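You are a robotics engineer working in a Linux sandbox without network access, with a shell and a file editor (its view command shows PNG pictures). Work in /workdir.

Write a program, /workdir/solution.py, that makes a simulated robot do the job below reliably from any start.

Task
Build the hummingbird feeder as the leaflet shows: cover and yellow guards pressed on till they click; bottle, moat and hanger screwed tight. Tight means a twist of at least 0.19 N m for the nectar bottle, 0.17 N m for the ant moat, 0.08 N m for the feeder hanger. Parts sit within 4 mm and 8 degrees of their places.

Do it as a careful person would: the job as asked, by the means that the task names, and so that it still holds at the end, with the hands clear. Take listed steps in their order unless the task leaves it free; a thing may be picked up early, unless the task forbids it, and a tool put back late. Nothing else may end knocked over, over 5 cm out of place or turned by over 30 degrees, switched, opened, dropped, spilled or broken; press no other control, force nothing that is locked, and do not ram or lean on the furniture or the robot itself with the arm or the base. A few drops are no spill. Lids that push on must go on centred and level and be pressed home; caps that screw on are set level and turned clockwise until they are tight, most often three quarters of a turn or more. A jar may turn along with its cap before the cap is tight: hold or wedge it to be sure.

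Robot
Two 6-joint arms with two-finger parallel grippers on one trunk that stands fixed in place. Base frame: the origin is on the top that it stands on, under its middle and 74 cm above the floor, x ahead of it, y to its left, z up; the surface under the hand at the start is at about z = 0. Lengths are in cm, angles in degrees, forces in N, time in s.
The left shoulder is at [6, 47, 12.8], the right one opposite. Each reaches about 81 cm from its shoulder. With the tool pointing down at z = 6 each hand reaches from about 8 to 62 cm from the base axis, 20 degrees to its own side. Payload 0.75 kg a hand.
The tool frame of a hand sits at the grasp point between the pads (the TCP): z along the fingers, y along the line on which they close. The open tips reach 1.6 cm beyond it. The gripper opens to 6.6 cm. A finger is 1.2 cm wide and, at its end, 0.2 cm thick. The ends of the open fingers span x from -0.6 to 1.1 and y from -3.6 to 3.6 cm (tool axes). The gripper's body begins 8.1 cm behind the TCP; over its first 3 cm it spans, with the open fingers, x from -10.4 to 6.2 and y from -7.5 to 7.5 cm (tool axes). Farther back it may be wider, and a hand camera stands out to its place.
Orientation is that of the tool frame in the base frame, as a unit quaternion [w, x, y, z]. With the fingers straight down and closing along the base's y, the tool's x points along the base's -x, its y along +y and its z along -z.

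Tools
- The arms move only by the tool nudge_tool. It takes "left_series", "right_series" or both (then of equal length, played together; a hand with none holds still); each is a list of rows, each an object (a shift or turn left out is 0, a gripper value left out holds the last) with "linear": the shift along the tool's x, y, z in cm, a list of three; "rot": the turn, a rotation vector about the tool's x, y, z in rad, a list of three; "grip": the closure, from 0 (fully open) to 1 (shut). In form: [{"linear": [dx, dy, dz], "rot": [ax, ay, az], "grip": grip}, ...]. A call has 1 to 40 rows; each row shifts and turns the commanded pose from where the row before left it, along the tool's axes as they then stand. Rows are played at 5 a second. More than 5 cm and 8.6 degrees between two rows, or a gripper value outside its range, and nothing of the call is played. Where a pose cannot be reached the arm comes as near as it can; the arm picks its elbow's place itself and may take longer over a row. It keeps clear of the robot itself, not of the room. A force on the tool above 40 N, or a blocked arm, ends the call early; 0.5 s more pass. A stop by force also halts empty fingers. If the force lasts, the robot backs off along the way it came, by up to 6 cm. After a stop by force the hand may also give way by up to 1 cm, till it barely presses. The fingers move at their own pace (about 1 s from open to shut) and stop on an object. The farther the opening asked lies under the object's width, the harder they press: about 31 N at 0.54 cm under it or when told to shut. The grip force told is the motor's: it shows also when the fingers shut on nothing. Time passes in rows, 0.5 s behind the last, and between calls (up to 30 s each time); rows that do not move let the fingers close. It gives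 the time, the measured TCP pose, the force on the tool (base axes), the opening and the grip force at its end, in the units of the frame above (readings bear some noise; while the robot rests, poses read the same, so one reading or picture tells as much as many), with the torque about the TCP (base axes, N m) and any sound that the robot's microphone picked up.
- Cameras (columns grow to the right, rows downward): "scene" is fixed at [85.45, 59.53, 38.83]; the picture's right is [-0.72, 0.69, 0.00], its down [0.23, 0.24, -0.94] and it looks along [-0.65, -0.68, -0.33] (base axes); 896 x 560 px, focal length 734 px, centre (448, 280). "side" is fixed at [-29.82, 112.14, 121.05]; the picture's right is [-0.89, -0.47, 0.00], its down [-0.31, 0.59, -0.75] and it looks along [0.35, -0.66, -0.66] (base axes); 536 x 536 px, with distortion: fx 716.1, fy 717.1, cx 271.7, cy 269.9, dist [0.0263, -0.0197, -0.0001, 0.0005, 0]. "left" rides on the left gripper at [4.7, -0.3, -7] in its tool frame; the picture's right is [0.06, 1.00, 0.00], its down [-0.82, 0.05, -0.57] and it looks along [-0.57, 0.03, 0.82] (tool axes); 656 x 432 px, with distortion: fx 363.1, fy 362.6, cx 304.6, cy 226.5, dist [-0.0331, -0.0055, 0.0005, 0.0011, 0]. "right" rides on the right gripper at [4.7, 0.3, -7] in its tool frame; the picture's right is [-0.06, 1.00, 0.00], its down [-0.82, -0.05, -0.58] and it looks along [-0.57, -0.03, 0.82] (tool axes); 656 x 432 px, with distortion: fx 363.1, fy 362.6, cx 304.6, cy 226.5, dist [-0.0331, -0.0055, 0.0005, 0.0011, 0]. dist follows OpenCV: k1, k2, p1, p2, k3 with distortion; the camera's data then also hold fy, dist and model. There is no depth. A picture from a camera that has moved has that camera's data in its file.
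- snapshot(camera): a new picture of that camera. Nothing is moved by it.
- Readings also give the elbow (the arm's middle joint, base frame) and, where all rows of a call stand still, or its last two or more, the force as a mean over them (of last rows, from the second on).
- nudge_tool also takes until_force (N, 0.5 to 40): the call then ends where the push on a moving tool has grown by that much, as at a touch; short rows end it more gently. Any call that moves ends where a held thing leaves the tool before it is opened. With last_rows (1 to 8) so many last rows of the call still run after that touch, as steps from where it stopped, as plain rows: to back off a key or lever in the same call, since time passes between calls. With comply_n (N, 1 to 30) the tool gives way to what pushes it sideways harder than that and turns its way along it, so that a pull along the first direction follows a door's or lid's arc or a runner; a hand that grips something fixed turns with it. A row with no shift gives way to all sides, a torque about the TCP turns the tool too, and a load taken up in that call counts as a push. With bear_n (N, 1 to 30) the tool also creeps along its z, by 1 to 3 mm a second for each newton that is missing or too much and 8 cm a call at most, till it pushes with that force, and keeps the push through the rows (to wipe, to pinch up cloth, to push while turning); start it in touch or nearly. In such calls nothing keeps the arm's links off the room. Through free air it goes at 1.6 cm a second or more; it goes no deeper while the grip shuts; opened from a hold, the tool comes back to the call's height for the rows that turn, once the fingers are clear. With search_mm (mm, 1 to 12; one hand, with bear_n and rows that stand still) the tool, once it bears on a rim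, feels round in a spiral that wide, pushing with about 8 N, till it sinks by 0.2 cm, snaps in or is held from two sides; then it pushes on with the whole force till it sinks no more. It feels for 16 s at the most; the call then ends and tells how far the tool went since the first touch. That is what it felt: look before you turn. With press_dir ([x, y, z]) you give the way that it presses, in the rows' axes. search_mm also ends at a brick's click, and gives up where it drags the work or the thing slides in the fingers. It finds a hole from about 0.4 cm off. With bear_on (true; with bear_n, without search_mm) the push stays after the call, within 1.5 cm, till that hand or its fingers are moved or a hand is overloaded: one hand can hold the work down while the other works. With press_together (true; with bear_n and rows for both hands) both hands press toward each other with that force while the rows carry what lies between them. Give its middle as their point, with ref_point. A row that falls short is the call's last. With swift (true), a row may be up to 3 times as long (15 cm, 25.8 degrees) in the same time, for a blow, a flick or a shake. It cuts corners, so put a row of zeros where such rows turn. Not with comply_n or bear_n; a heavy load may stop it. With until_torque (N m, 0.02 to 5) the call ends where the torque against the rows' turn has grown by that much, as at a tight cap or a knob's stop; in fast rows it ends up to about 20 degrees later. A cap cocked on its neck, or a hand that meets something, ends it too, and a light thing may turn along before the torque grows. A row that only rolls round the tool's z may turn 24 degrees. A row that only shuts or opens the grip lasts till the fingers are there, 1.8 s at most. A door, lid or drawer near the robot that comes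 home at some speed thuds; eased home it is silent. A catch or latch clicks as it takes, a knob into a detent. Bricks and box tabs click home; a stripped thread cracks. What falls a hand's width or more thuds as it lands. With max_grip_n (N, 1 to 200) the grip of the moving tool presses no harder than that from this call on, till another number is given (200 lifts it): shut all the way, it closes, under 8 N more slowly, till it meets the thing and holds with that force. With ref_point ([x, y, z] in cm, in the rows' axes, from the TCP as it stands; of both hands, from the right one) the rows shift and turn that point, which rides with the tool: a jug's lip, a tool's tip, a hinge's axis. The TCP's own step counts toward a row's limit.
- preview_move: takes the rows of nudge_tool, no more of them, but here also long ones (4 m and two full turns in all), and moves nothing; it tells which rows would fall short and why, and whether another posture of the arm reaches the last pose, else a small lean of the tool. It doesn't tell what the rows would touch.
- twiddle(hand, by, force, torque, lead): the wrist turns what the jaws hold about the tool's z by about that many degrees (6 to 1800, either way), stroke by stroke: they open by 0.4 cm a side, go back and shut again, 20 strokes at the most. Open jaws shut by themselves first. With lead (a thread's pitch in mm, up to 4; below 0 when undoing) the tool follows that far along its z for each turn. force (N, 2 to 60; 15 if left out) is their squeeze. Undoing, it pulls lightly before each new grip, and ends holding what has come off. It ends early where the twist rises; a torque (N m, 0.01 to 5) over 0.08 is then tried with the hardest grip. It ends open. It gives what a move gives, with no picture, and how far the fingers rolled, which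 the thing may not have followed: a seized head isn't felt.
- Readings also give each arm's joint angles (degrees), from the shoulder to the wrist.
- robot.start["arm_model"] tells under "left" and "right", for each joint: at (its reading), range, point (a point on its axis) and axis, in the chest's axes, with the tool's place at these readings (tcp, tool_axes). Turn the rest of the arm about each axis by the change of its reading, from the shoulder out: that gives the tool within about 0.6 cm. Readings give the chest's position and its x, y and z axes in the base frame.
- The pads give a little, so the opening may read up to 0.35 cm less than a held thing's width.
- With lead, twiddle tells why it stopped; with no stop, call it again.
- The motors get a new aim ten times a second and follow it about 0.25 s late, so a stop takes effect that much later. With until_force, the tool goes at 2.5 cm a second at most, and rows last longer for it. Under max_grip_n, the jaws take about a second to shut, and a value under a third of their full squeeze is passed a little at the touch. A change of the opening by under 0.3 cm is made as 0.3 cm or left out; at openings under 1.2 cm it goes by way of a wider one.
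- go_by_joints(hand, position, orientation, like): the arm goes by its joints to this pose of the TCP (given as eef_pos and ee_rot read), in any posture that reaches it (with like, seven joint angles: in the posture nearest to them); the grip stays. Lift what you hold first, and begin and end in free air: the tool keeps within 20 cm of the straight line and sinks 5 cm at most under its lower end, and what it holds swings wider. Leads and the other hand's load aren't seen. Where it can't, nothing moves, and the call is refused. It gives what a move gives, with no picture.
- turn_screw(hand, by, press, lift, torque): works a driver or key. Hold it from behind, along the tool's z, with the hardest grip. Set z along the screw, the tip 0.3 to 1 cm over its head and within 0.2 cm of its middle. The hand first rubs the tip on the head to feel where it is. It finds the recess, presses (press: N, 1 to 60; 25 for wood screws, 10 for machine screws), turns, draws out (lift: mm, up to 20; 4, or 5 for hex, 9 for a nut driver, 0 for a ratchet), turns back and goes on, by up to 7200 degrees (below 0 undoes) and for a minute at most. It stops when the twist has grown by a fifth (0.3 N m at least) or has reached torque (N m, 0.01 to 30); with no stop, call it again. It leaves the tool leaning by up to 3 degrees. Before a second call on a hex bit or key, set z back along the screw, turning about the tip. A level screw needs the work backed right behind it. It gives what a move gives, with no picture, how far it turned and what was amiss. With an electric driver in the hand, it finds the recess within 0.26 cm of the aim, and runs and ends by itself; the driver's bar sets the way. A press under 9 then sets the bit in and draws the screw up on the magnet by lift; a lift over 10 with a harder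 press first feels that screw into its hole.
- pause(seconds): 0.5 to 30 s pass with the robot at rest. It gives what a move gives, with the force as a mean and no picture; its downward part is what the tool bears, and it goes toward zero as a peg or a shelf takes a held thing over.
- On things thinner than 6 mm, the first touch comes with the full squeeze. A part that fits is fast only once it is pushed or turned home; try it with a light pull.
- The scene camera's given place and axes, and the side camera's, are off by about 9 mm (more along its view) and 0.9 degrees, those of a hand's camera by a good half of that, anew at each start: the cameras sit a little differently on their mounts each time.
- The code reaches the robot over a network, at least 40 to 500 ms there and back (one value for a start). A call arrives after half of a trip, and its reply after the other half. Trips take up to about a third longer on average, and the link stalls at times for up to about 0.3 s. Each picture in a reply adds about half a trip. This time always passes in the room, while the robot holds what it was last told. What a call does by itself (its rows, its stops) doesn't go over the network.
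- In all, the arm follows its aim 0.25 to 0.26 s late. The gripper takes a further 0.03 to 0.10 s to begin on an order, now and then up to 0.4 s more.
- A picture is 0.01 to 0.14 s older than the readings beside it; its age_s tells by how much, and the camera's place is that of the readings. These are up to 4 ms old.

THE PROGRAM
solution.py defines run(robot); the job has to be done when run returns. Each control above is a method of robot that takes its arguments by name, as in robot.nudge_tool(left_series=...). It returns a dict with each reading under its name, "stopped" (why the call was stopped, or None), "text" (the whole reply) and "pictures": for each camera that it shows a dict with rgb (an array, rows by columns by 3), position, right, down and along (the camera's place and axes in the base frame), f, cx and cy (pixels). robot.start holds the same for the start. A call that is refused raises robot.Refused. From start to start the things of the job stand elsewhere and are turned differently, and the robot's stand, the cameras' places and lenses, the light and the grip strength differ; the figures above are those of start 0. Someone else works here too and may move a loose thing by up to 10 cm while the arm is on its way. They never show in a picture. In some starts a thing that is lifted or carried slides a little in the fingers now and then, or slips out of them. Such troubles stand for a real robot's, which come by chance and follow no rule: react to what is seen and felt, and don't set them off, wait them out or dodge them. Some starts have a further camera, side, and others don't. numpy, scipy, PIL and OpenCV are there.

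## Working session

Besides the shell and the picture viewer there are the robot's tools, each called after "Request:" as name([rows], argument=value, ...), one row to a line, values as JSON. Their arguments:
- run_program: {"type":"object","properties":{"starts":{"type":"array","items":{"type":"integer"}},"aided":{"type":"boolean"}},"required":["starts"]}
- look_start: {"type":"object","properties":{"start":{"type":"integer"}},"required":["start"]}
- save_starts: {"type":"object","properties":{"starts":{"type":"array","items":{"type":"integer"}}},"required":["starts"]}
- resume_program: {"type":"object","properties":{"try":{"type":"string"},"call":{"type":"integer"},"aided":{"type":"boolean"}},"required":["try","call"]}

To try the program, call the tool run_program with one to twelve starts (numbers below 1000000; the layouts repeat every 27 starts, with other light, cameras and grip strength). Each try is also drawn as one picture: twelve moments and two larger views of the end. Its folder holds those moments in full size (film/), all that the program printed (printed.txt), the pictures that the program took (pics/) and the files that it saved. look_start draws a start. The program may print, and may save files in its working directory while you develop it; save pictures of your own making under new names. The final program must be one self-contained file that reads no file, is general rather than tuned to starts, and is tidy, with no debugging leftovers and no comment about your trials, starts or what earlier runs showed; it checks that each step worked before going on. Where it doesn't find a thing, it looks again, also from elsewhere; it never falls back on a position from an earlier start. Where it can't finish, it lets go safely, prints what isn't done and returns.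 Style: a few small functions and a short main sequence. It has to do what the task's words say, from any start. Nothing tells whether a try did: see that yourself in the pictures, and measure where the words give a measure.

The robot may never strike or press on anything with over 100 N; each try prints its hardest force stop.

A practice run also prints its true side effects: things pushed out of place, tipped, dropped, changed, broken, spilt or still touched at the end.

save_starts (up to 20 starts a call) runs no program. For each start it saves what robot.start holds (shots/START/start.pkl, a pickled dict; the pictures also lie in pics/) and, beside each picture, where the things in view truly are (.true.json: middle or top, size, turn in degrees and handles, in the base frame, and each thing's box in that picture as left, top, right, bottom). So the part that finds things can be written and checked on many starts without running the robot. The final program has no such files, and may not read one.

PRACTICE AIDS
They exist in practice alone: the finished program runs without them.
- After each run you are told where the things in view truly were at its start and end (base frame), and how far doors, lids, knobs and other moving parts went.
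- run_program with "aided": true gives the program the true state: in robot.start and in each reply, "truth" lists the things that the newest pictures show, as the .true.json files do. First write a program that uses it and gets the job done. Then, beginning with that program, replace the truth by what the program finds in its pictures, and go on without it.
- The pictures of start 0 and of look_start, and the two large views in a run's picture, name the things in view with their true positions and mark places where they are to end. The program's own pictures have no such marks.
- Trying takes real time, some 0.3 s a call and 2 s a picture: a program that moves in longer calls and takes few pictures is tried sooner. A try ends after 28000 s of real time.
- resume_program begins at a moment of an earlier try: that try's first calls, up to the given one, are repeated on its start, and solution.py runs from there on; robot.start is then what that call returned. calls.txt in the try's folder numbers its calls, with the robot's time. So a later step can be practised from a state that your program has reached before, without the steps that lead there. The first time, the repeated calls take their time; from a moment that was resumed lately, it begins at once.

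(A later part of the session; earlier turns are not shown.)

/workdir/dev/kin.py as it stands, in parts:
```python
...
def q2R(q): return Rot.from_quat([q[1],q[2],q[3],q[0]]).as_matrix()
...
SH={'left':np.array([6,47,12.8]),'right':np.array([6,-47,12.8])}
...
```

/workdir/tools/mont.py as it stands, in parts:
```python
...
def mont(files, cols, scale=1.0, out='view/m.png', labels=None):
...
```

Request:
run_program(starts=[0,5,10], aided=true)

```text
start 0: the program ran to its end; ended at 238 s after 218 calls; force stops 0; side effects: none; picture: runs/005_start0/film.png
truly, at the start (base frame, cm): feeder basin middle [29.5, -3.5, 1.5], turned -90.0 degrees; perch ring middle [28.4, -23.7, 0.8], turned -83.0 degrees; plastic flower middle [8.8, -0.9, 0.8], turned -61.0 degrees; plastic flower middle [30.2, 23.9, 1.5], turned -89.0 degrees; plastic flower middle [21.9, 16.1, 1.5], turned 48.0 degrees; plastic flower middle [12.1, -7.6, 0.8], turned 31.0 degrees; feeder cover middle [44.5, -14.0, 1.6], turned -90.0 degrees; bee guard middle [36.4, 37.3, 0.8], turned 127.0 degrees; bee guard middle [24.3, 28.4, 1.5], turned -4.0 degrees; bee guard middle [19.1, 3.7, 0.8], turned 107.0 degrees; bee guard middle [39.4, -4.5, 0.8], turned -81.0 degrees; nectar bottle middle [50.5, 16.2, 2.7], turned -98.0 degrees; ant moat middle [39.5, 21.2, 2.7], turned -90.0 degrees; feeder hanger middle [48.3, 2.8, 1.1], turned 153.0 degrees; bottle board middle [39.5, 20.0, 1.2], turned -90.0 degrees; flower board middle [26.7, 20.6, 0.8], turned -89.0 degrees
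truly, at the end (base frame, cm): feeder basin middle [29.5, -3.5, 1.5], turned -90.0 degrees; perch ring middle [28.4, -23.7, 0.8], turned -83.0 degrees; plastic flower middle [8.8, -0.9, 0.8], turned -61.0 degrees; plastic flower middle [30.2, 23.9, 1.5], turned -89.0 degrees; plastic flower middle [21.9, 16.1, 1.5], turned 48.0 degrees; plastic flower middle [12.1, -7.6, 0.8], turned 31.0 degrees; feeder cover middle [44.5, -14.0, 1.6], turned -90.0 degrees; bee guard middle [36.4, 37.3, 0.8], turned 127.0 degrees; bee guard middle [24.3, 28.4, 1.5], turned -4.0 degrees; bee guard middle [19.1, 3.7, 0.8], turned 107.0 degrees; bee guard middle [39.4, -4.5, 0.8], turned -81.0 degrees; nectar bottle middle [50.5, 16.2, 2.7], turned -98.0 degrees; ant moat middle [39.5, 21.2, 2.7], turned -90.0 degrees; feeder hanger middle [48.3, 2.8, 1.1], turned 153.0 degrees; bottle board middle [39.5, 20.0, 1.2], turned -90.0 degrees; flower board middle [26.7, 20.6, 0.8], turned -89.0 degrees
, 0.0, 76.2, 0.2, 59.5, 12.1]
left [28.4  4.9 18. ] [-0.17  0.04 -0.86] None 156.4 [62.1, 38.7, 0.0, 44.0, -0.1, 113.6, 60.2]
left [26.2  5.1 14.5] [ 0.14  0.08 -1.51] None 159.9 [64.1, 24.0, 0.0, 75.3, -0.1, 82.9, -9.7]
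left [25.3 13.9 17.4] [ 0.09 -0.25 -1.16] None 162.7 [59.8, 17.2, 0.0, 81.0, 0.1, 98.3, 2.9]
left [28.1 12.1 18.1] [-0.32  0.18 -0.78] None 165.7 [57.9, 21.7, 0.0, 72.1, 0.0, 102.5, 36.4]
left [25.1 18.7 18.7] [-0.06 -0.14 -0.76] None 168.8 [56.0, -1.5, 0.0, 101.1, 0.1, 82.0, 30.0]
left [27.3 18.6 21.5] [-0.24  0.13 -0.7 ] None 171.8 [53.3, 9.4, 0.0, 83.3, 0.0, 103.5, 38.6]
left [25.6 28.  13.4] [-0.09 -0.05 -0.45] None 175.1 [44.2, -12.0, 0.0, 122.4, 0.1, 71.0, 85.4]
left [27.9 27.1 13.3] [-0.41  0.22 -0.51] None 177.9 [42.5, 1.0, 0.0, 109.8, 0.0, 84.9, 70.8]
left [25.2 34.7 13.9] [-0.03 -0.07 -0.35] None 181.7 [33.0, -10.9, 0.0, 121.6, -0.1, 85.1, -23.0]
left [27.1 35.8 21.6] [-0.32  0.06 -0.84] None 185.0 [28.1, -21.8, 0.0, 116.0, 0.0, 87.7, 36.9]
left [37.8 37.2 18.7] [-0.38  0.   -0.57] None 188.1 [17.4, 5.5, 0.0, 93.6, -0.1, 96.9, 44.2]
left [37.4 37.8 12.2] [-0.1  -0.08 -0.66] None 191.2 [16.6, -1.1, 0.0, 113.4, 0.0, 69.2, 18.0]
left [34.5 27.4 12.9] [-0.28  0.35 -0.62] None 194.6 [34.3, 10.5, 0.0, 98.4, 0.0, 87.3, 83.4]
left [36.4 27.  14.6] [-0.2  -0.08 -0.83] None 197.7 [33.6, -5.0, 0.0, 114.4, -0.1, 57.2, 40.5]
left [35.2 18.4 19.4] [-0.2   0.31 -0.83] None 201.0 [44.4, 9.9, 0.0, 85.4, -0.1, 85.9, -21.7]
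left [36.6 20.4 12.3] [-0.1  -0.04 -0.24] None 203.8 [41.1, 12.0, 0.0, 95.1, -0.1, 73.6, -5.3]
left [35.7 12.7 13.6] [-0.06  0.21 -1.22] None 206.6 [49.0, 12.0, 0.0, 95.7, 0.0, 59.2, -13.0]
left [35.5 10.1 12.8] [ 0.02  0.23 -1.41] None 209.4 [51.2, 11.1, 0.0, 101.0, -0.1, 45.3, -29.0]
left [34.9  3.7 16.6] [ 0.02  0.33 -1.07] None 213.0 [56.1, 35.8, 0.0, 50.6, 0.0, 95.0, 46.2]
left [37.5  3.3 12.2] [-0.36  0.04 -0.89] None 216.5 [54.5, 40.9, 0.0, 49.7, -0.1, 90.7, -23.9]
left [43.3  8.2 12.9] [ 0.08  0.47 -1.64] None 219.2 [45.8, 40.9, 0.0, 49.6, -0.3, 91.3, -20.7]
left [43.9 11.  15.4] [-0.16 -0.08 -1.73] None 222.5 [43.7, 18.9, 0.0, 85.0, 0.0, 53.4, 2.0]
left [40.5 19.5 15.4] [-0.32 -0.03 -0.81] None 226.0 [38.8, 28.4, 0.0, 66.6, 0.0, 101.1, 66.1]
left [43.5 19.7 12.8] [-0.17 -0.08 -1.51] None 229.4 [36.3, 24.2, 0.0, 78.3, -0.1, 79.6, 2.5]
left [43.7 30.5 13.2] [-0.05 -0.04 -1.15] None 232.8 [23.8, 14.1, 0.0, 92.4, 0.0, 75.6, 68.3]
left [40.5 29.9 12.9] [-0.    0.22 -0.84] None 236.0 [26.1, -5.0, 0.0, 120.2, 0.2, 41.4, 59.6]

start 5: the program ran to its end; ended at 236 s after 218 calls; force stops 0; side effects: none; picture: runs/005_start5/film.png
truly, at the start (base frame, cm): feeder basin middle [27.5, -13.6, 1.5], turned -95.0 degrees; perch ring middle [28.4, -33.2, 0.8], turned -86.0 degrees; plastic flower middle [18.9, 13.4, 1.1], turned -82.0 degrees; plastic flower middle [30.5, 14.3, 1.5], turned -90.0 degrees; plastic flower middle [38.7, -11.6, 0.8], turned 71.0 degrees; plastic flower middle [27.4, 4.0, 1.5], turned 50.0 degrees; feeder cover middle [44.5, -24.0, 1.6], turned -90.0 degrees; bee guard middle [7.3, -9.0, 0.8], turned 64.0 degrees; bee guard middle [14.5, 11.0, 0.8], turned -59.0 degrees; bee guard middle [49.3, 11.9, 0.8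], turned 85.0 degrees; bee guard middle [12.6, -14.7, 0.8], turned 130.0 degrees; nectar bottle middle [50.6, 2.9, 2.7], turned 1.0 degrees; ant moat middle [41.4, 9.4, 2.7], turned -92.0 degrees; feeder hanger middle [40.8, 27.5, 1.1], turned 59.0 degrees; flower board middle [27.0, 11.0, 0.8], turned -90.0 degrees; bottle board middle [41.3, 8.2, 1.2], turned -92.0 degrees
truly, at the end (base frame, cm): feeder basin middle [27.5, -13.6, 1.5], turned -95.0 degrees; perch ring middle [28.4, -33.2, 0.8], turned -86.0 degrees; plastic flower middle [18.9, 13.4, 1.1], turned -82.0 degrees; plastic flower middle [30.5, 14.3, 1.5], turned -90.0 degrees; plastic flower middle [38.7, -11.6, 0.8], turned 71.0 degrees; plastic flower middle [27.4, 4.0, 1.5], turned 50.0 degrees; feeder cover middle [44.5, -24.0, 1.6], turned -90.0 degrees; bee guard middle [7.3, -9.0, 0.8], turned 64.0 degrees; bee guard middle [14.5, 11.0, 0.8], turned -59.0 degrees; bee guard middle [49.3, 11.9, 0.8], turned 85.0 degrees; bee guard middle [12.6, -14.7, 0.8], turned 130.0 degrees; nectar bottle middle [50.6, 2.9, 2.7], turned 1.0 degrees; ant moat middle [42.2, 15.9, 2.7], turned -89.0 degrees; feeder hanger middle [40.8, 27.5, 1.1], turned 59.0 degrees; bottle board middle [41.3, 8.2, 1.2], turned -92.0 degrees; flower board middle [27.0, 11.0, 0.8], turned -90.0 degrees
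.9, 21.4, 0.0, 76.3, 0.0, 59.7, 12.1]
left [28.4  4.9 18. ] [-0.24  0.01 -0.84] None 155.1 [62.1, 38.6, 0.0, 44.1, 0.2, 113.5, 60.2]
left [26.2  5.1 14.5] [ 0.13  0.15 -1.56] None 158.6 [64.0, 23.8, 0.0, 75.7, 0.0, 82.6, -9.8]
left [25.3 13.9 17.4] [-0.01 -0.23 -1.18] None 161.4 [59.9, 17.1, 0.0, 81.2, 0.1, 98.2, 2.6]
left [28.1 12.1 18.1] [-0.42  0.11 -0.71] None 164.3 [58.1, 21.6, 0.0, 72.0, 0.0, 102.5, 36.4]
left [25.1 18.7 18.7] [-0.15 -0.17 -0.8 ] None 167.5 [56.3, -1.5, 0.0, 101.2, -0.1, 81.9, 30.1]
left [27.3 18.6 21.5] [-0.27  0.1  -0.64] None 170.4 [53.4, 9.4, 0.0, 83.2, 0.1, 103.4, 38.5]
left [25.6 28.  13.4] [-0.09 -0.07 -0.53] None 173.7 [44.3, -12.0, 0.0, 122.5, 0.1, 70.8, 85.6]
left [27.9 27.1 13.3] [-0.4   0.14 -0.5 ] None 176.6 [42.6, 1.1, 0.0, 109.6, 0.1, 85.0, 71.0]
left [25.2 34.7 13.9] [-0.12 -0.07 -0.41] None 180.3 [32.9, -10.8, 0.0, 121.7, 0.1, 85.2, -22.9]
left [27.1 35.8 21.6] [-0.26  0.03 -0.81] None 183.6 [28.1, -21.9, 0.0, 116.0, 0.0, 87.6, 36.6]
left [37.8 37.2 18.7] [-0.37  0.03 -0.58] None 186.6 [17.3, 5.4, 0.0, 93.8, 0.0, 96.7, 43.9]
left [37.4 37.8 12.2] [-0.13 -0.13 -0.76] None 189.7 [16.6, -1.0, 0.0, 113.4, 0.1, 69.2, 18.3]
left [34.5 27.4 12.9] [-0.26  0.26 -0.56] None 193.1 [34.3, 10.3, 0.0, 98.4, 0.1, 87.1, 83.4]
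left [36.4 27.  14.6] [-0.15 -0.09 -0.87] None 196.2 [33.6, -4.9, 0.0, 114.4, 0.0, 57.1, 40.9]
left [35.2 18.4 19.4] [-0.08  0.37 -0.74] None 199.5 [44.2, 9.9, 0.0, 85.3, -0.1, 86.0, -21.8]
left [36.6 20.4 12.3] [-0.14 -0.01 -0.25] None 202.3 [41.1, 12.0, 0.0, 95.2, 0.0, 73.7, -5.0]
left [35.7 12.7 13.6] [-0.08  0.28 -1.25] None 205.1 [48.9, 12.0, 0.0, 95.7, 0.1, 59.5, -13.2]
left [35.5 10.1 12.8] [ 0.06  0.28 -1.42] None 207.9 [51.1, 10.9, 0.0, 101.3, -0.1, 44.8, -29.0]
left [34.9  3.7 16.6] [ 0.09  0.39 -0.98] None 211.4 [56.0, 35.7, 0.0, 50.7, 0.1, 95.0, 46.4]
left [37.5  3.3 12.2] [-0.46  0.01 -1.03] None 214.9 [54.5, 41.1, 0.0, 49.5, 0.1, 91.0, -24.0]
left [43.3  8.2 12.9] [ 0.05  0.48 -1.6 ] None 217.5 [45.7, 41.1, 0.0, 49.3, 0.0, 91.7, -20.7]
left [43.9 11.  15.4] [-0.24 -0.15 -1.79] None 220.8 [43.8, 18.8, 0.0, 85.3, 0.0, 53.1, 2.0]
left [40.5 19.5 15.4] [-0.26  0.04 -0.76] None 224.3 [38.6, 28.6, 0.0, 66.2, 0.1, 101.5, 66.1]
left [43.5 19.7 12.8] [-0.28 -0.15 -1.5 ] None 227.6 [36.4, 24.1, 0.0, 78.4, 0.0, 79.6, 2.5]
left [43.7 30.5 13.2] [-0.2  -0.15 -1.18] None 231.0 [24.0, 13.6, 0.0, 93.1, 0.0, 74.9, 68.7]
left [40.5 29.9 12.9] [-0.06  0.25 -0.96] None 234.2 [26.1, -5.0, 0.0, 120.5, 0.2, 41.2, 59.5]

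start 10: the program ran to its end; ended at 200 s after 218 calls; force stops 0; side effects: none; picture: runs/005_start10/film.png
truly, at the start (base frame, cm): feeder basin middle [27.3, -4.1, 1.5], turned -87.0 degrees; perch ring middle [28.6, -26.1, 0.8], turned -86.0 degrees; plastic flower middle [8.3, 19.7, 0.8], turned -22.0 degrees; plastic flower middle [30.5, 23.6, 1.5], turned -87.0 degrees; plastic flower middle [27.6, 6.4, 0.8], turned 148.0 degrees; plastic flower middle [14.3, 20.9, 0.8], turned -161.0 degrees; feeder cover middle [44.5, -14.0, 1.6], turned -90.0 degrees; bee guard middle [50.8, 36.0, 0.8], turned 58.0 degrees; bee guard middle [27.5, 39.7, 0.8], turned -119.0 degrees; bee guard middle [10.5, 7.4, 0.8], turned 81.0 degrees; bee guard middle [48.1, 27.6, 0.8], turned -59.0 degrees; nectar bottle middle [48.5, 9.9, 2.7], turned -10.0 degrees; ant moat middle [41.0, 20.2, 2.7], turned -90.0 degrees; feeder hanger middle [37.9, 33.0, 1.1], turned 143.0 degrees; flower board middle [27.2, 20.1, 0.8], turned -87.0 degrees; bottle board middle [41.0, 19.0, 1.2], turned -90.0 degrees
truly, at the end (base frame, cm): feeder basin middle [27.3, -4.1, 1.5], turned -87.0 degrees; perch ring middle [28.6, -26.1, 0.8], turned -86.0 degrees; plastic flower middle [8.3, 19.7, 0.8], turned -22.0 degrees; plastic flower middle [30.5, 23.6, 1.5], turned -87.0 degrees; plastic flower middle [27.6, 6.4, 0.8], turned 148.0 degrees; plastic flower middle [14.3, 20.9, 0.8], turned -161.0 degrees; feeder cover middle [44.5, -14.0, 1.6], turned -90.0 degrees; bee guard middle [50.8, 36.0, 0.8], turned 58.0 degrees; bee guard middle [27.5, 39.7, 0.8], turned -119.0 degrees; bee guard middle [10.5, 7.4, 0.8], turned 81.0 degrees; bee guard middle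 [48.1, 27.6, 0.8], turned -59.0 degrees; nectar bottle middle [48.5, 9.9, 2.7], turned -10.0 degrees; ant moat middle [41.0, 20.2, 2.7], turned -90.0 degrees; feeder hanger middle [37.9, 33.0, 1.1], turned 143.0 degrees; bottle board middle [41.0, 19.0, 1.2], turned -90.0 degrees; flower board middle [27.2, 20.1, 0.8], turned -87.0 degrees
, 0.0, 76.3, -0.1, 59.5, 12.1]
left [28.4  4.9 18. ] [-0.3   0.04 -0.85] None 132.1 [62.2, 38.5, 0.0, 44.3, 0.1, 113.5, 60.2]
left [26.2  5.1 14.5] [ 0.24  0.14 -1.5 ] None 135.0 [64.0, 23.8, 0.0, 75.6, -0.1, 82.6, -9.6]
left [25.3 13.9 17.4] [-0.01 -0.22 -1.17] None 137.3 [60.0, 17.0, 0.0, 81.3, 0.0, 98.0, 2.9]
left [28.1 12.1 18.1] [-0.35  0.12 -0.76] None 139.8 [58.0, 21.8, 0.0, 71.9, -0.1, 102.6, 36.4]
left [25.1 18.7 18.7] [-0.1  -0.13 -0.75] None 142.4 [56.2, -1.5, 0.0, 101.1, 0.0, 82.0, 30.2]
left [27.3 18.6 21.5] [-0.32  0.09 -0.64] None 144.8 [53.4, 9.5, 0.0, 83.1, 0.1, 103.6, 38.5]
left [25.6 28.  13.4] [-0.13 -0.09 -0.47] None 147.6 [44.4, -12.1, 0.0, 122.5, -0.1, 70.8, 85.4]
left [27.9 27.1 13.3] [-0.43  0.2  -0.54] None 149.9 [42.5, 1.1, 0.0, 109.7, 0.1, 85.0, 70.7]
left [25.2 34.7 13.9] [-0.04 -0.17 -0.4 ] None 153.1 [33.1, -10.6, 0.0, 121.4, 0.0, 85.2, -22.7]
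left [27.1 35.8 21.6] [-0.27  0.02 -0.84] None 155.9 [28.2, -21.8, 0.0, 115.9, 0.0, 87.6, 37.0]
left [37.8 37.2 18.7] [-0.36 -0.01 -0.61] None 158.5 [17.4, 5.5, 0.0, 93.7, -0.1, 96.8, 44.0]
left [37.4 37.8 12.2] [-0.1  -0.17 -0.7 ] None 161.0 [16.7, -1.0, 0.0, 113.3, 0.0, 69.2, 18.4]
left [34.5 27.4 12.9] [-0.29  0.32 -0.64] None 163.9 [34.2, 10.4, 0.0, 98.6, 0.1, 87.1, 83.4]
left [36.4 27.  14.6] [-0.2  -0.1  -0.82] None 166.6 [33.6, -5.0, 0.0, 114.4, -0.1, 57.2, 40.5]
left [35.2 18.4 19.4] [-0.11  0.38 -0.85] None 169.4 [44.2, 9.9, 0.0, 85.4, -0.1, 85.8, -21.6]
left [36.6 20.4 12.3] [-0.13 -0.1  -0.23] None 171.7 [41.2, 11.9, 0.0, 95.3, 0.1, 73.4, -5.4]
left [35.7 12.7 13.6] [-0.02  0.23 -1.28] None 173.9 [48.9, 12.0, 0.0, 95.8, 0.0, 59.0, -13.2]
left [35.5 10.1 12.8] [ 0.05  0.25 -1.42] None 176.2 [51.2, 11.0, 0.0, 101.2, -0.3, 44.9, -28.8]
left [34.9  3.7 16.6] [ 0.1   0.37 -0.96] None 179.3 [56.0, 35.6, 0.0, 50.7, 0.0, 94.9, 46.3]
left [37.5  3.3 12.2] [-0.33  0.11 -0.99] None 182.2 [54.4, 40.8, 0.0, 50.1, 0.0, 90.5, -24.1]
left [43.3  8.2 12.9] [ 0.12  0.43 -1.3 ] None 184.4 [45.7, 40.8, 0.0, 49.3, -0.1, 91.5, -20.9]
left [43.9 11.  15.4] [-0.21 -0.17 -1.74] None 187.1 [43.9, 18.9, 0.0, 85.0, -0.2, 53.4, 2.2]
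left [40.5 19.5 15.4] [-0.36 -0.04 -0.77] None 190.1 [38.8, 28.4, 0.0, 66.5, 0.1, 101.2, 66.0]
left [43.5 19.7 12.8] [-0.25 -0.16 -1.59] None 192.9 [36.5, 24.3, 0.0, 78.3, -0.2, 79.7, 2.6]
left [43.7 30.5 13.2] [-0.08 -0.12 -1.14] None 195.8 [23.8, 13.9, 0.0, 92.5, 0.1, 75.4, 68.5]
left [40.5 29.9 12.9] [ 0.02  0.2  -0.84] None 198.4 [26.2, -4.9, 0.0, 120.1, 0.0, 41.5, 59.8]
```

```bash
cd /workdir; cat > dev/sfm.py <<'EOF'
import sys,pickle,time; sys.path.insert(0,'/workdir/dev')
from kin import *
import cv2
from scipy.optimize import least_squares
from scipy.sparse import lil_matrix
np.set_printoptions(precision=2,suppress=True,linewidth=200)
def K_(p): return np.array([[p['f'],0,p['cx']],[0,p.get('fy',p['f']),p['cy']],[0,0,1.]])
def camR(p):
    R=np.array([p['right'],p['down'],p['along']]).T
    u,_,v=np.linalg.svd(R); return u@v
def proj(p,R,t,X):
    c=(X-t)@R; x=c[...,0]/c[...,2]; y=c[...,1]/c[...,2]
    k1,k2,p1,p2,k3=p.get('dist',np.zeros(5)); r2=x*x+y*y; f=1+r2*(k1+r2*(k2+r2*k3))
    xd=x*f+2*p1*x*y+p2*(r2+2*x*x); yd=y*f+p1*(r2+2*y*y)+2*p2*x*y
    u=p['f']*xd+p['cx']; v=p.get('fy',p['f'])*yd+p['cy']
    bad=(c[...,2]<=0)|(r2>2.0)
    return np.where(bad,-1e3,u),np.where(bad,-1e3,v)
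RES=0.1
X0,Y0,NX,NY=0.,-50.,600,1000
G=np.stack(list(np.meshgrid(X0+RES*np.arange(NX),Y0+RES*np.arange(NY),indexing='ij'))+[np.zeros((NX,NY))],-1).astype(np.float32)
def tablemask(rgb):
    b=cv2.GaussianBlur(rgb,(0,0),1.0).astype(np.float32)+1
    a=np.log(b[...,0]/b[...,1]); c=np.log(b[...,1]/b[...,2])
    ok=(b[...,1]>50)&(a>0.1)&(a<0.42)&(c>0.2)&(c<0.85)
    return cv2.erode(ok.astype(np.uint8),np.ones((7,7),np.uint8))
def ortho(p,R,t):
    u,v=proj(p,R,t,G); u=u.astype(np.float32); v=v.astype(np.float32)
    g=np.log(cv2.cvtColor(p['rgb'],cv2.COLOR_RGB2GRAY).astype(np.float32)+8)
    o=cv2.remap(g,u,v,cv2.INTER_LINEAR); m=cv2.remap(tablemask(p['rgb']),u,v,cv2.INTER_NEAREST).astype(np.float32)
    d=np.linalg.norm(G-t,axis=-1); m*= (d*d/t[2]<62)
    lo=lambda s: cv2.GaussianBlur(o*m,(0,0),s)/(cv2.GaussianBlur(m,(0,0),s)+1e-4)
    h=(lo(1.0)-lo(4))*m
    return h,m
if __name__=='__main__':
    D=pickle.load(open(sys.argv[1],'rb')); L=D['log']
    sys.path.insert(0,'tools'); from mont import mont
    ims=[]
    for e in L[:8]:
        p=e['pic']; h,m=ortho(p,camR(p),p['position']); ims.append(cv2.cvtColor(np.clip(128+h*3500,0,255).astype(np.uint8),cv2.COLOR_GRAY2BGR)[:,:700])
    mont(ims,4,0.65,'view/m.png')
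    for h in SH:
        o=[]
        for e in L:
            if e['h']!=h: continue
            R=q2R(e['r'][h+'_ee_rot']); p=np.array(e['r'][h+'_eef_pos'])
            o.append(np.r_[R.T@(e['pic']['position']-p),np.degrees(Rot.from_matrix(R.T@camR(e['pic'])).as_rotvec())])
        print(np.mean(o,0),np.std(o,0))
EOF
python3 dev/sfm.py runs/005_start0/calib.pkl; ls -la runs/005_start*/calib.pkl
```

```text
[  4.78  -0.32  -6.97 -28.17 -26.45  83.58] [0.04 0.04 0.02 0.05 0.09 0.06]
[  4.63   0.23  -7.06 -26.95 -28.58  90.13] [0.05 0.07 0.02 0.08 0.07 0.05]
-rw-r--r-- 1 agent agent 65583812 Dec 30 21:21 runs/005_start0/calib.pkl
-rw-r--r-- 1 agent agent 65583833 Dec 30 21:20 runs/005_start10/calib.pkl
-rw-r--r-- 1 agent agent 65583438 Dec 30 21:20 runs/005_start5/calib.pkl
```

View /workdir/view/m.png

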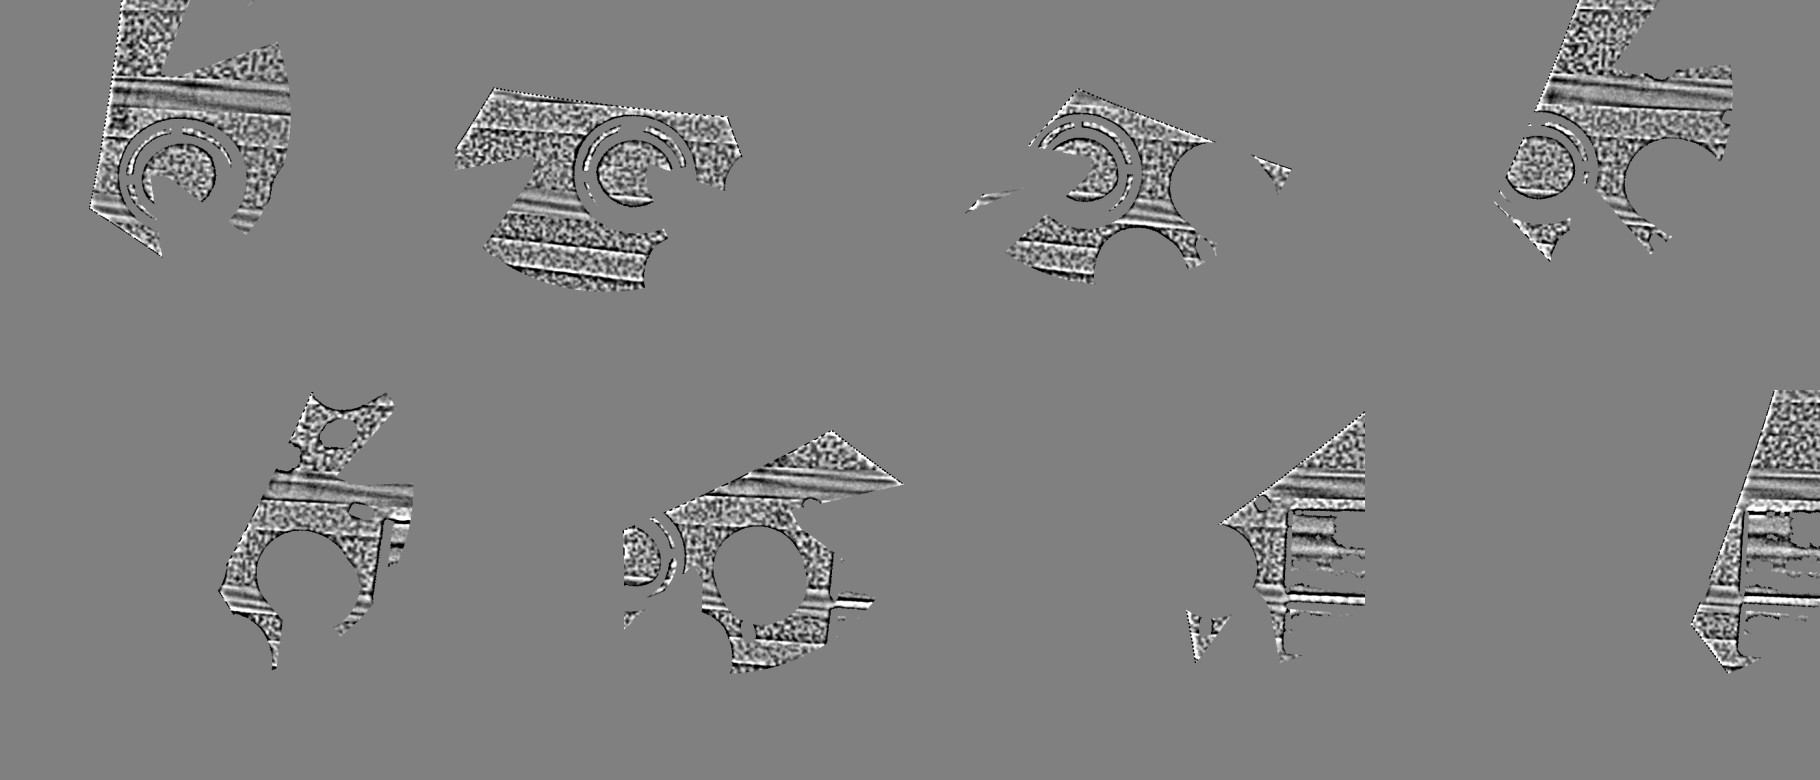

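```bash
cd /workdir; cat > dev/sfm2.py <<'EOF'
from sfm import *
from scipy.spatial import cKDTree
import scipy.sparse as sp, scipy.sparse.linalg as spl
def feats(p,R,t):
    h,m=ortho(p,R,t)
    s=cv2.GaussianBlur(h,(0,0),1.0); W=9
    ok=cv2.blur(m,(2*W+1,2*W+1))>0.9
    ok&=cv2.erode(m,np.ones((9,9),np.uint8))>0
    dxx=cv2.Sobel(s,-1,2,0);dyy=cv2.Sobel(s,-1,0,2);dxy=cv2.Sobel(s,-1,1,1)
    det=dxx*dyy-dxy*dxy; tr=dxx+dyy
    pk=(det==cv2.dilate(det,np.ones((5,5),np.uint8)))&ok&(det>0.13*tr*tr)&(det>1e-5)
    pk[:W]=0;pk[-W:]=0;pk[:,:W]=0;pk[:,-W:]=0
    i,j=np.nonzero(pk)
    o=np.arange(-W,W+1,2)
    hx=h-cv2.blur(h,(21,1))
    Dsc=hx[i[:,None,None]+o[None,:,None],j[:,None,None]+o[None,None,:]].reshape(len(i),-1) if len(i) else np.zeros((0,100),np.float32)
    Dsc=Dsc-Dsc.mean(1,keepdims=True); Dsc/=np.linalg.norm(Dsc,axis=1,keepdims=True)+1e-9
    di=0.5*(det[i-1,j]-det[i+1,j])/(det[i-1,j]+det[i+1,j]-2*det[i,j]); dj=0.5*(det[i,j-1]-det[i,j+1])/(det[i,j-1]+det[i,j+1]-2*det[i,j])
    X=np.c_[X0+RES*(i+di),Y0+RES*(j+dj),np.zeros(len(i))]
    return X,Dsc,(X-t)@R
def match(A,B,rad):
    if len(A[0])<10 or len(B[0])<10: return None
    S=A[1]@B[1].T
    d=np.linalg.norm(A[0][:,None,:2]-B[0][None,:,:2],axis=-1); S[d>rad]=-1
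    j=S.argmax(1); i=np.arange(len(j)); k=(S[i,j]>0.62)&(S.argmax(0)[j]==i)
    i,j=i[k],j[k]
    if len(i)<12: return None
    H,inl=cv2.findHomography(A[0][i,:2],B[0][j,:2],cv2.RANSAC,0.12)
    if H is None or inl.sum()<12: return None
    inl=inl.ravel()>0
    return i[inl],j[inl]
def hit(R,t,r):
    d=np.einsum('nij,nj->ni',R,r); return (t-d*(t[:,2]/d[:,2])[:,None])[:,:2]
def pairs(L,P,rad):
    F=[feats(e['pic'],*P[k]) for k,e in enumerate(L)]
    ia=[];ib=[];ra=[];rb=[]
    for a in range(len(L)):
        for b in range(a):
            if len(F[a][0])<10 or len(F[b][0])<10 or np.linalg.norm(F[a][0].mean(0)-F[b][0].mean(0))>25: continue
            m=match(F[a],F[b],rad)
            if m is None: continue
            s=np.random.default_rng(0).permutation(len(m[0]))[:40]
            ia+=[a]*len(s);ib+=[b]*len(s);ra.append(F[a][2][m[0][s]]);rb.append(F[b][2][m[1][s]])
    return np.array(ia),np.array(ib),np.vstack(ra),np.vstack(rb)
def ba(P0,P,M):
    ia,ib,ra,rb=M; n=len(P); R=np.array([p[0] for p in P]); t=np.array([p[1] for p in P])
    R0=np.array([p[0] for p in P0]); t0=np.array([p[1] for p in P0])
    for it in range(25):
        def J(i,r):
            d=np.einsum('nij,nj->ni',R[i],r); s=-t[i,2]/d[:,2]; v=d*s[:,None]; X=t[i]+v
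            Pm=np.zeros((len(i),2,3));Pm[:,0,0]=Pm[:,1,1]=1;Pm[:,:,2]=-d[:,:2]/d[:,2:]
            C=np.zeros((len(i),3,3));C[:,0,1]=v[:,2];C[:,0,2]=-v[:,1];C[:,1,0]=-v[:,2];C[:,1,2]=v[:,0];C[:,2,0]=v[:,1];C[:,2,1]=-v[:,0]
            return X[:,:2],np.concatenate([Pm,Pm@C],2)
        Xa,Ja=J(ia,ra);Xb,Jb=J(ib,rb); e=Xa-Xb
        # scale-free residual
        sc=(t0[ia,2]+t0[ib,2])/(t[ia,2]+t[ib,2]); ds=-(e/(t[ia,2]+t[ib,2])[:,None])
        Ja[:,:,2]+=ds;Jb[:,:,2]+=ds
        w=sc/0.04/np.sqrt(1+(np.linalg.norm(e,axis=1)/(0.06 if it>8 else 0.5))**2)
        N=len(ia); rws=np.repeat(np.arange(2*N),6)
        A=sp.csr_matrix(((Ja*w[:,None,None]).ravel(),(rws,(ia[:,None,None]*6+np.arange(6)+np.zeros((1,2,1),int)).ravel())),shape=(2*N,6*n))-sp.csr_matrix(((Jb*w[:,None,None]).ravel(),(rws,(ib[:,None,None]*6+np.arange(6)+np.zeros((1,2,1),int)).ravel())),shape=(2*N,6*n))
        pr=np.c_[t-t0,Rot.from_matrix(R@R0.transpose(0,2,1)).as_rotvec()].ravel(); pw=np.tile([1/2.]*3+[1/0.15]*3,n)
        H=(A.T@A).toarray()+np.diag(pw**2)
        dx=-np.linalg.solve(H,A.T@(e*w[:,None]).ravel()+pw**2*pr).reshape(n,6)
        t=t+dx[:,:3]; R=Rot.from_rotvec(dx[:,3:]).as_matrix()@R
    print('res median',np.median(np.linalg.norm(e,axis=1)),len(e))
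    return list(zip(R,t))
if __name__=='__main__':
    D=pickle.load(open(sys.argv[1],'rb')); L=D['log']
    P0=[(camR(e['pic']),e['pic']['position']) for e in L]; P=P0
    for rad in (5,1.0,0.6):
        t0=time.time(); M=pairs(L,P,rad); P=ba(P0,P,M); print(time.time()-t0)
    cnt=np.bincount(np.r_[M[0],M[1]],minlength=len(L))
    pickle.dump(dict(P=P,P0=P0,cnt=cnt,M=M,log=[{k:v for k,v in e.items() if k!='pic'} for e in L]),open(sys.argv[2],'wb'))
    if len(sys.argv)>3:
      for k,e in enumerate(L):
        if k%2==0: print(e['h'][0],cnt[k],e['cmd'][0],P[k][1]-P0[k][1],np.degrees(Rot.from_matrix(P[k][0]@P0[k][0].T).as_rotvec()))
EOF
cd dev; python3 sfm2.py ../runs/005_start0/calib.pkl s0.pkl v
```

```text
res median 2.6001034513542094e-14 35300
43.58161377906799Traceback (most recent call last):
  File "/workdir/dev/sfm2.py", line 71, in <module>
    t0=time.time(); M=pairs(L,P,rad); P=ba(P0,P,M); print(time.time()-t0)
                      ~~~~~^^^^^^^^^
  File "/workdir/dev/sfm2.py", line 44, in pairs
    return np.array(ia),np.array(ib),np.vstack(ra),np.vstack(rb)
                                     ~~~~~~~~~^^^^
    return _nx.concatenate(arrs, 0, dtype=dtype, casting=casting)
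           ~~~~~~~~~~~~~~~^^^^^^^^^^^^^^^^^^^^^^^^^^^^^^^^^^^^^^^
ValueError: need at least one array to concatenate
```

```bash
cd /workdir/dev; python3 - <<'EOF'
s=open('sfm2.py').read()
a=s.index("        Xa,Ja=J(ia,ra)"); b=s.index("        N=len(ia)")
s=s[:a]+'''        Xa,Ja=J(ia,ra); v=np.c_[Xa,np.zeros(len(ia))]-t[ib]; c=np.einsum('nji,nj->ni',R[ib],v)
        e=c[:,:2]/c[:,2:]-rb[:,:2]/rb[:,2:]
        Pm=np.zeros((len(ia),2,3));Pm[:,0,0]=Pm[:,1,1]=1;Pm[:,:,2]=-c[:,:2]/c[:,2:]
        Q=Pm@R[ib].transpose(0,2,1)/c[:,2,None,None]
        C=np.zeros((len(ia),3,3));C[:,0,1]=v[:,2];C[:,0,2]=-v[:,1];C[:,1,0]=-v[:,2];C[:,1,2]=v[:,0];C[:,2,0]=v[:,1];C[:,2,1]=-v[:,0]
        Ja=Q[:,:,:2]@Ja; Jb=np.concatenate([Q,Q@C],2)
        w=1/0.004/np.sqrt(1+(np.linalg.norm(e,axis=1)/(0.002 if it>8 else 0.02))**2)
'''+s[b:]
s=s.replace("np.median(np.linalg.norm(e,axis=1))","363*np.median(np.linalg.norm(e,axis=1))").replace("(5,1.0,0.6)","(5,0.8)")
open('sfm2.py','w').write(s)
EOF
python3 sfm2.py ../runs/005_start0/calib.pkl s0.pkl v
```

```text
res median 0.7409426244048017 35300
45.6780731678009
res median 0.7541652492844972 35742
48.27127122879028
r 739 [ 18.05 -29.8   13.44] [ 0.22 -0.06 -0.05] [-4.26 -3.96  2.22]
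r 1025 [ 19.31 -17.64  17.5 ] [ 0.28 -0.05 -0.69] [-2.85 -3.91  2.1 ]
r 895 [17.32 -9.15 15.03] [ 0.13  0.15 -0.27] [-2.54 -4.46  2.14]
r 814 [16.81  2.95 19.5 ] [ 0.16  0.34 -0.37] [-2.3  -4.57  0.53]
r 1345 [28.85  3.1  17.41] [ 0.03  0.23 -0.58] [-3.06 -4.23  0.35]
r 1420 [27.06 -2.46 18.23] [-0.17  0.18 -0.26] [-3.33 -4.52  0.89]
r 1320 [ 25.16 -12.11  16.59] [-0.26  0.16 -0.18] [-3.85 -4.73  1.13]
r 916 [ 27.37 -19.04  20.4 ] [ 0.29 -0.2  -0.87] [-4.12 -3.78  0.7 ]
r 675 [ 25.59 -29.28  18.83] [ 0.35 -0.45 -0.78] [-4.62 -2.83  1.31]
r 680 [ 25.77 -34.33  20.55] [ 0.31 -0.44 -0.65] [-5.14 -2.05  0.79]
r 620 [ 35.1  -34.03  18.46] [-0.1  -0.43 -0.86] [-5.78 -1.47  1.27]
r 679 [ 34.86 -28.56  20.05] [ 0.04 -0.23 -0.8 ] [-5.49 -2.14  0.84]
r 1144 [ 37.58 -19.69  17.9 ] [-0.09  0.07 -0.34] [-5.25 -2.84  1.05]
r 1120 [ 37.31 -13.54  18.6 ] [ 0.12 -0.04 -0.73] [-4.51 -3.15  0.46]
r 1130 [37.33 -2.25 20.25] [-0.12  0.19 -0.37] [-4.02 -3.64  0.66]
r 1160 [42.77 -8.71 15.96] [-0.04  0.18 -0.69] [-4.55 -3.1  -0.35]
r 800 [ 40.42 -20.53  15.8 ] [ 0.01 -0.19 -0.77] [-4.97 -2.45  1.35]
r 650 [ 43.47 -30.53  20.1 ] [-0.1  -0.07 -0.59] [-5.48 -1.21  1.59]
l 412 [17.53 28.02 12.17] [0.04 0.16 0.55] [ 0.91 -1.7  -0.96]
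l 764 [18.99 17.77 14.09] [-0.43  0.4   0.12] [ 0.31 -1.19 -1.11]
l 1395 [20.    7.05 20.49] [-0.34  0.07  0.55] [ 0.33 -1.92 -0.33]
l 536 [17.45 -0.96 12.26] [ 0.69 -0.17  0.67] [ 0.55 -1.85 -0.4 ]
l 1335 [25.51 -5.11 17.62] [-0.55  0.43 -0.04] [ 0.18 -1.31 -0.72]
l 1402 [28.45  4.93 18.02] [-0.61 -0.31  0.56] [ 0.64 -1.83 -0.18]
l 1504 [25.3  13.85 17.4 ] [0.46 0.13 0.69] [ 0.83 -1.58 -0.63]
l 1606 [25.14 18.75 18.75] [-0.01  0.31  0.48] [ 0.69 -1.44 -0.63]
l 574 [25.62 28.04 13.44] [-0.48 -0.5   0.38] [ 0.98 -1.48 -0.98]
l 613 [25.18 34.7  13.92] [0.93 0.25 0.76] [ 1.7  -0.82 -0.92]
l 482 [37.82 37.19 18.72] [-0.11 -0.59  0.69] [ 1.66 -0.75 -0.71]
l 520 [34.47 27.44 12.94] [-0.4  -0.91  0.54] [ 1.37 -1.47 -1.02]
l 1410 [35.15 18.39 19.41] [0.63 0.19 0.63] [ 1.04 -1.11 -0.56]
l 1448 [35.72 12.74 13.56] [0.42 0.35 0.44] [ 0.71 -0.93 -1.01]
l 1309 [34.87  3.66 16.63] [-0.58 -0.1   0.37] [ 0.73 -1.6  -0.33]
l 1239 [43.3   8.25 12.93] [ 0.43 -0.    0.59] [ 0.94 -1.09 -0.39]
l 701 [40.53 19.55 15.39] [-0.5  -0.74  0.61] [ 1.23 -1.49 -0.57]
l 577 [43.71 30.49 13.17] [-0.52 -0.89  0.49] [ 1.32 -1.06 -0.85]
```

```bash
cd /workdir/dev; (python3 sfm2.py ../runs/005_start5/calib.pkl s5.pkl > /tmp/a5.log &  python3 sfm2.py ../runs/005_start10/calib.pkl s10.pkl > /tmp/a10.log; wait); cat /tmp/a5.log /tmp/a10.log; cat > fit1.py <<'EOF'
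from sfm import *
def jq(h,e): return np.radians(np.array(e['r'][h+'_joint angles'])[[0,1,3,4,5,6]])*SIGN[h]
def frames(h,q,ex=None):
    R=rz(q[0])@ry(q[1]); e=SH[h]+R@UP; R2=R@ry(q[2]); w=e+R2[:,2]*FORE
    R3=R2@rz(q[3]); R4=R3@ry(q[4]); R5=R4@rz(q[5])
    pts=[SH[h],SH[h],e,w,w,w]; ax=[np.array([0,0,1.]),R[:,1],R[:,1],R2[:,2],R3[:,1],R5[:,2]]
    return np.array(pts),np.array(ax),w+R5[:,2]*HAND,R5
def grav(h,q):
    pts,ax,p,R=frames(h,q)
    ms=[(1,(pts[1]+pts[2])/2,0.8),(2,(pts[2]+pts[3])/2,0.75),(5,p-R[:,2]*11-R[:,0]*0.8,0.85)]
    tau=np.zeros(6)
    for k,c,m in ms:
        for j in range(k+1): tau[j]+=np.cross((c-pts[j])/100,[0,0,-9.81*m])@ax[j]
    return tau
def run(fn,terms,verbose=False):
    D=pickle.load(open(fn,'rb')); L=D['log']; P=D['P']; P0=D['P0']
    Q=[jq(e['h'],e) for e in L]; T=[grav(e['h'],q) for e,q in zip(L,Q)]
    dirs=[np.sign(Q[k]-Q[k-1]) for k in range(len(L))]
    good=[k for k in range(len(L)) if D['cnt'][k]>300]
    names=['gx','gy','gyaw','gs']; sig=[3,3,5,5]
    for h in 'lr':
        for n,cnt,s in terms:
            names+=[f'{h}{n}{i}' for i in range(cnt)]; sig+=[s]*cnt
    sig=np.array(sig,float); idx={n:i for i,n in enumerate(names)}
    def get(x,h,n,c): return x[idx[f'{h[0]}{n}0']:][:c] if f'{h[0]}{n}0' in idx else np.zeros(c)
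    def res(x,raw=False):
        o=[]
        for k in good:
            h=L[k]['h']; q=Q[k]; p,R=fk(h,q); Rc,tc=P0[k]
            dq=get(x,h,'off',6)+get(x,h,'flex',6)*T[k]+get(x,h,'play',6)*np.tanh(T[k]/0.03)+get(x,h,'dir',6)*dirs[k]+get(x,h,'gain',6)*q
            p2,R2=fk(h,q+np.radians(dq))
            b=get(x,h,'base',6); B=Rot.from_rotvec(np.radians(b[3:])).as_matrix(); p2=SH[h]+B@(p2-SH[h])+b[:3]; R2=B@R2
            m=get(x,h,'mnt',6)
            t=p2+R2@(R.T@(tc-p)+m[:3]); Rm=R2@Rot.from_rotvec(np.radians(m[3:])).as_matrix()@R.T@Rc
            Gm=rz(np.radians(x[2])); c=np.array([28,0,0.]); tt=c+(1+x[3]/100)*Gm@(P[k][1]-c)+[x[0],x[1],0]
            o.append(np.r_[tt-t,np.degrees(Rot.from_matrix(Gm@P[k][0]@Rm.T).as_rotvec())])
        o=np.array(o)
        return o if raw else np.r_[(o/[.08,.08,.06,.2,.2,.2]).ravel(),x/sig]
    r=least_squares(res,np.zeros(len(names))); o=res(r.x,True)
    print(fn,[t[0] for t in terms],'rms',np.sqrt((o**2).mean(0)))
    if verbose:
        print(' gauge',r.x[:4])
        for h in 'lr':
            print(' ',h,*[f'{n}{get(r.x,h,n,c)}' for n,c,s in terms])
    return o,good,L,Q,T
if __name__=='__main__':
    off=('off',6,3);mnt=('mnt',6,0.6);flex=('flex',6,1);play=('play',6,1);dr=('dir',6,1);base=('base',6,0.5);gain=('gain',6,1)
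    run('s0.pkl',[off,mnt],1)
    run('s0.pkl',[off,mnt,flex],1)
    run('s0.pkl',[off,mnt,flex,play],1)
    run('s0.pkl',[off,mnt,flex,dr],1)
    run('s0.pkl',[off,mnt,flex,base],1)
    run('s0.pkl',[off,mnt,flex,gain],1)
EOF
python3 fit1.py
```

```text
res median 0.6880483981270639 32985
88.83642673492432
res median 0.6949834547299006 33348
71.17149949073792
res median 0.7227636874702855 34170
76.26247429847717
res median 0.7259346437638419 35029
72.5944995880127
s0.pkl ['off', 'mnt'] rms [0.07 0.07 0.05 0.13 0.12 0.05]
 gauge [-0.17  0.26  0.6   0.62]
  l off[-0.82  0.28 -0.23  1.76 -0.17 -1.05] mnt[ 0.73  0.61 -0.75  0.23  0.    0.01]
  r off[ 1.86  0.16  0.01 -5.69  0.69  0.72] mnt[-0.26  0.26  0.15  0.1   0.42  0.17]
s0.pkl ['off', 'mnt', 'flex'] rms [0.07 0.06 0.05 0.12 0.13 0.05]
 gauge [-0.15  0.26  0.61  0.6 ]
  l off[-0.79  0.44 -0.01  1.79 -0.24 -1.03] mnt[ 0.74  0.61 -0.81  0.26  0.   -0.  ] flex[-0.   -0.02 -0.05  0.16 -0.31  0.07]
  r off[ 1.84  0.47  0.65 -5.7   0.58  0.74] mnt[-0.24  0.25  0.07  0.07  0.41  0.14] flex[ 0.   -0.03 -0.18 -0.03 -0.11 -0.22]
s0.pkl ['off', 'mnt', 'flex', 'play'] rms [0.07 0.06 0.05 0.12 0.13 0.05]
 gauge [-0.15  0.26  0.61  0.6 ]
  l off[-0.79  0.4  -0.01  1.8  -0.23 -1.03] mnt[ 0.73  0.6  -0.81  0.27 -0.01 -0.  ] flex[ 0.   -0.02 -0.05  0.02 -0.24  0.01] play[-0.    0.04 -0.    0.03 -0.02  0.01]
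  r off[ 1.84  0.41  0.59 -5.71  0.65  0.74] mnt[-0.26  0.25  0.08  0.05  0.34  0.14] flex[-0.   -0.03 -0.18 -0.08 -0.11 -0.02] play[ 0.    0.05  0.07  0.08  0.01 -0.13]
s0.pkl ['off', 'mnt', 'flex', 'dir'] rms [0.07 0.06 0.05 0.12 0.13 0.05]
 gauge [-0.15  0.26  0.61  0.61]
  l off[-0.79  0.39  0.34  1.79 -0.27 -1.02] mnt[ 0.74  0.6  -0.82  0.26  0.   -0.01] flex[-0.   -0.01 -0.15  0.17 -0.21  0.06] dir[ 0.   -0.03  0.   -0.01  0.02 -0.  ]
  r off[ 1.85  0.43  0.93 -5.7   0.6   0.75] mnt[-0.24  0.24  0.08  0.08  0.41  0.14] flex[ 0.   -0.03 -0.26 -0.12 -0.1  -0.22] dir[-0.02  0.    0.04  0.    0.01  0.01]
s0.pkl ['off', 'mnt', 'flex', 'base'] rms [0.03 0.03 0.03 0.07 0.07 0.04]
 gauge [-0.18  0.27  0.65  0.12]
  l off[-0.61  0.06  0.35  1.63 -0.3  -0.81] mnt[ 0.74  0.59 -0.71  0.28 -0.03 -0.08] flex[-0.   -0.   -0.04  0.06 -0.2   0.09] base[ 0.03 -0.26 -0.02  0.1  -0.15 -0.02]
  r off[ 1.73 -0.48  0.57 -5.81  0.62  0.77] mnt[-0.23  0.23  0.08  0.07  0.42  0.01] flex[ 0.   -0.01 -0.11 -0.06 -0.03 -0.12] base[-0.02  0.25 -0.15 -0.47  0.51  0.05]
s0.pkl ['off', 'mnt', 'flex', 'gain'] rms [0.04 0.04 0.05 0.12 0.13 0.05]
 gauge [-0.12  0.29  0.62  0.82]
  l off[-0.58 -0.14 -1.32  1.8  -0.58 -0.88] mnt[ 0.76  0.58 -0.72  0.27 -0.02 -0.05] flex[-0.    0.07 -0.03  0.22  0.26  0.19] gain[0.12 0.13 0.61 0.01 0.46 0.02]
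  r off[ 1.84  0.28 -0.38 -5.71  0.12  0.74] mnt[-0.22  0.24  0.13  0.05  0.4   0.06] flex[ 0.    0.01 -0.22 -0.07  0.59 -0.19] gain[-0.04  0.22  0.52 -0.01  0.51  0.01]
```

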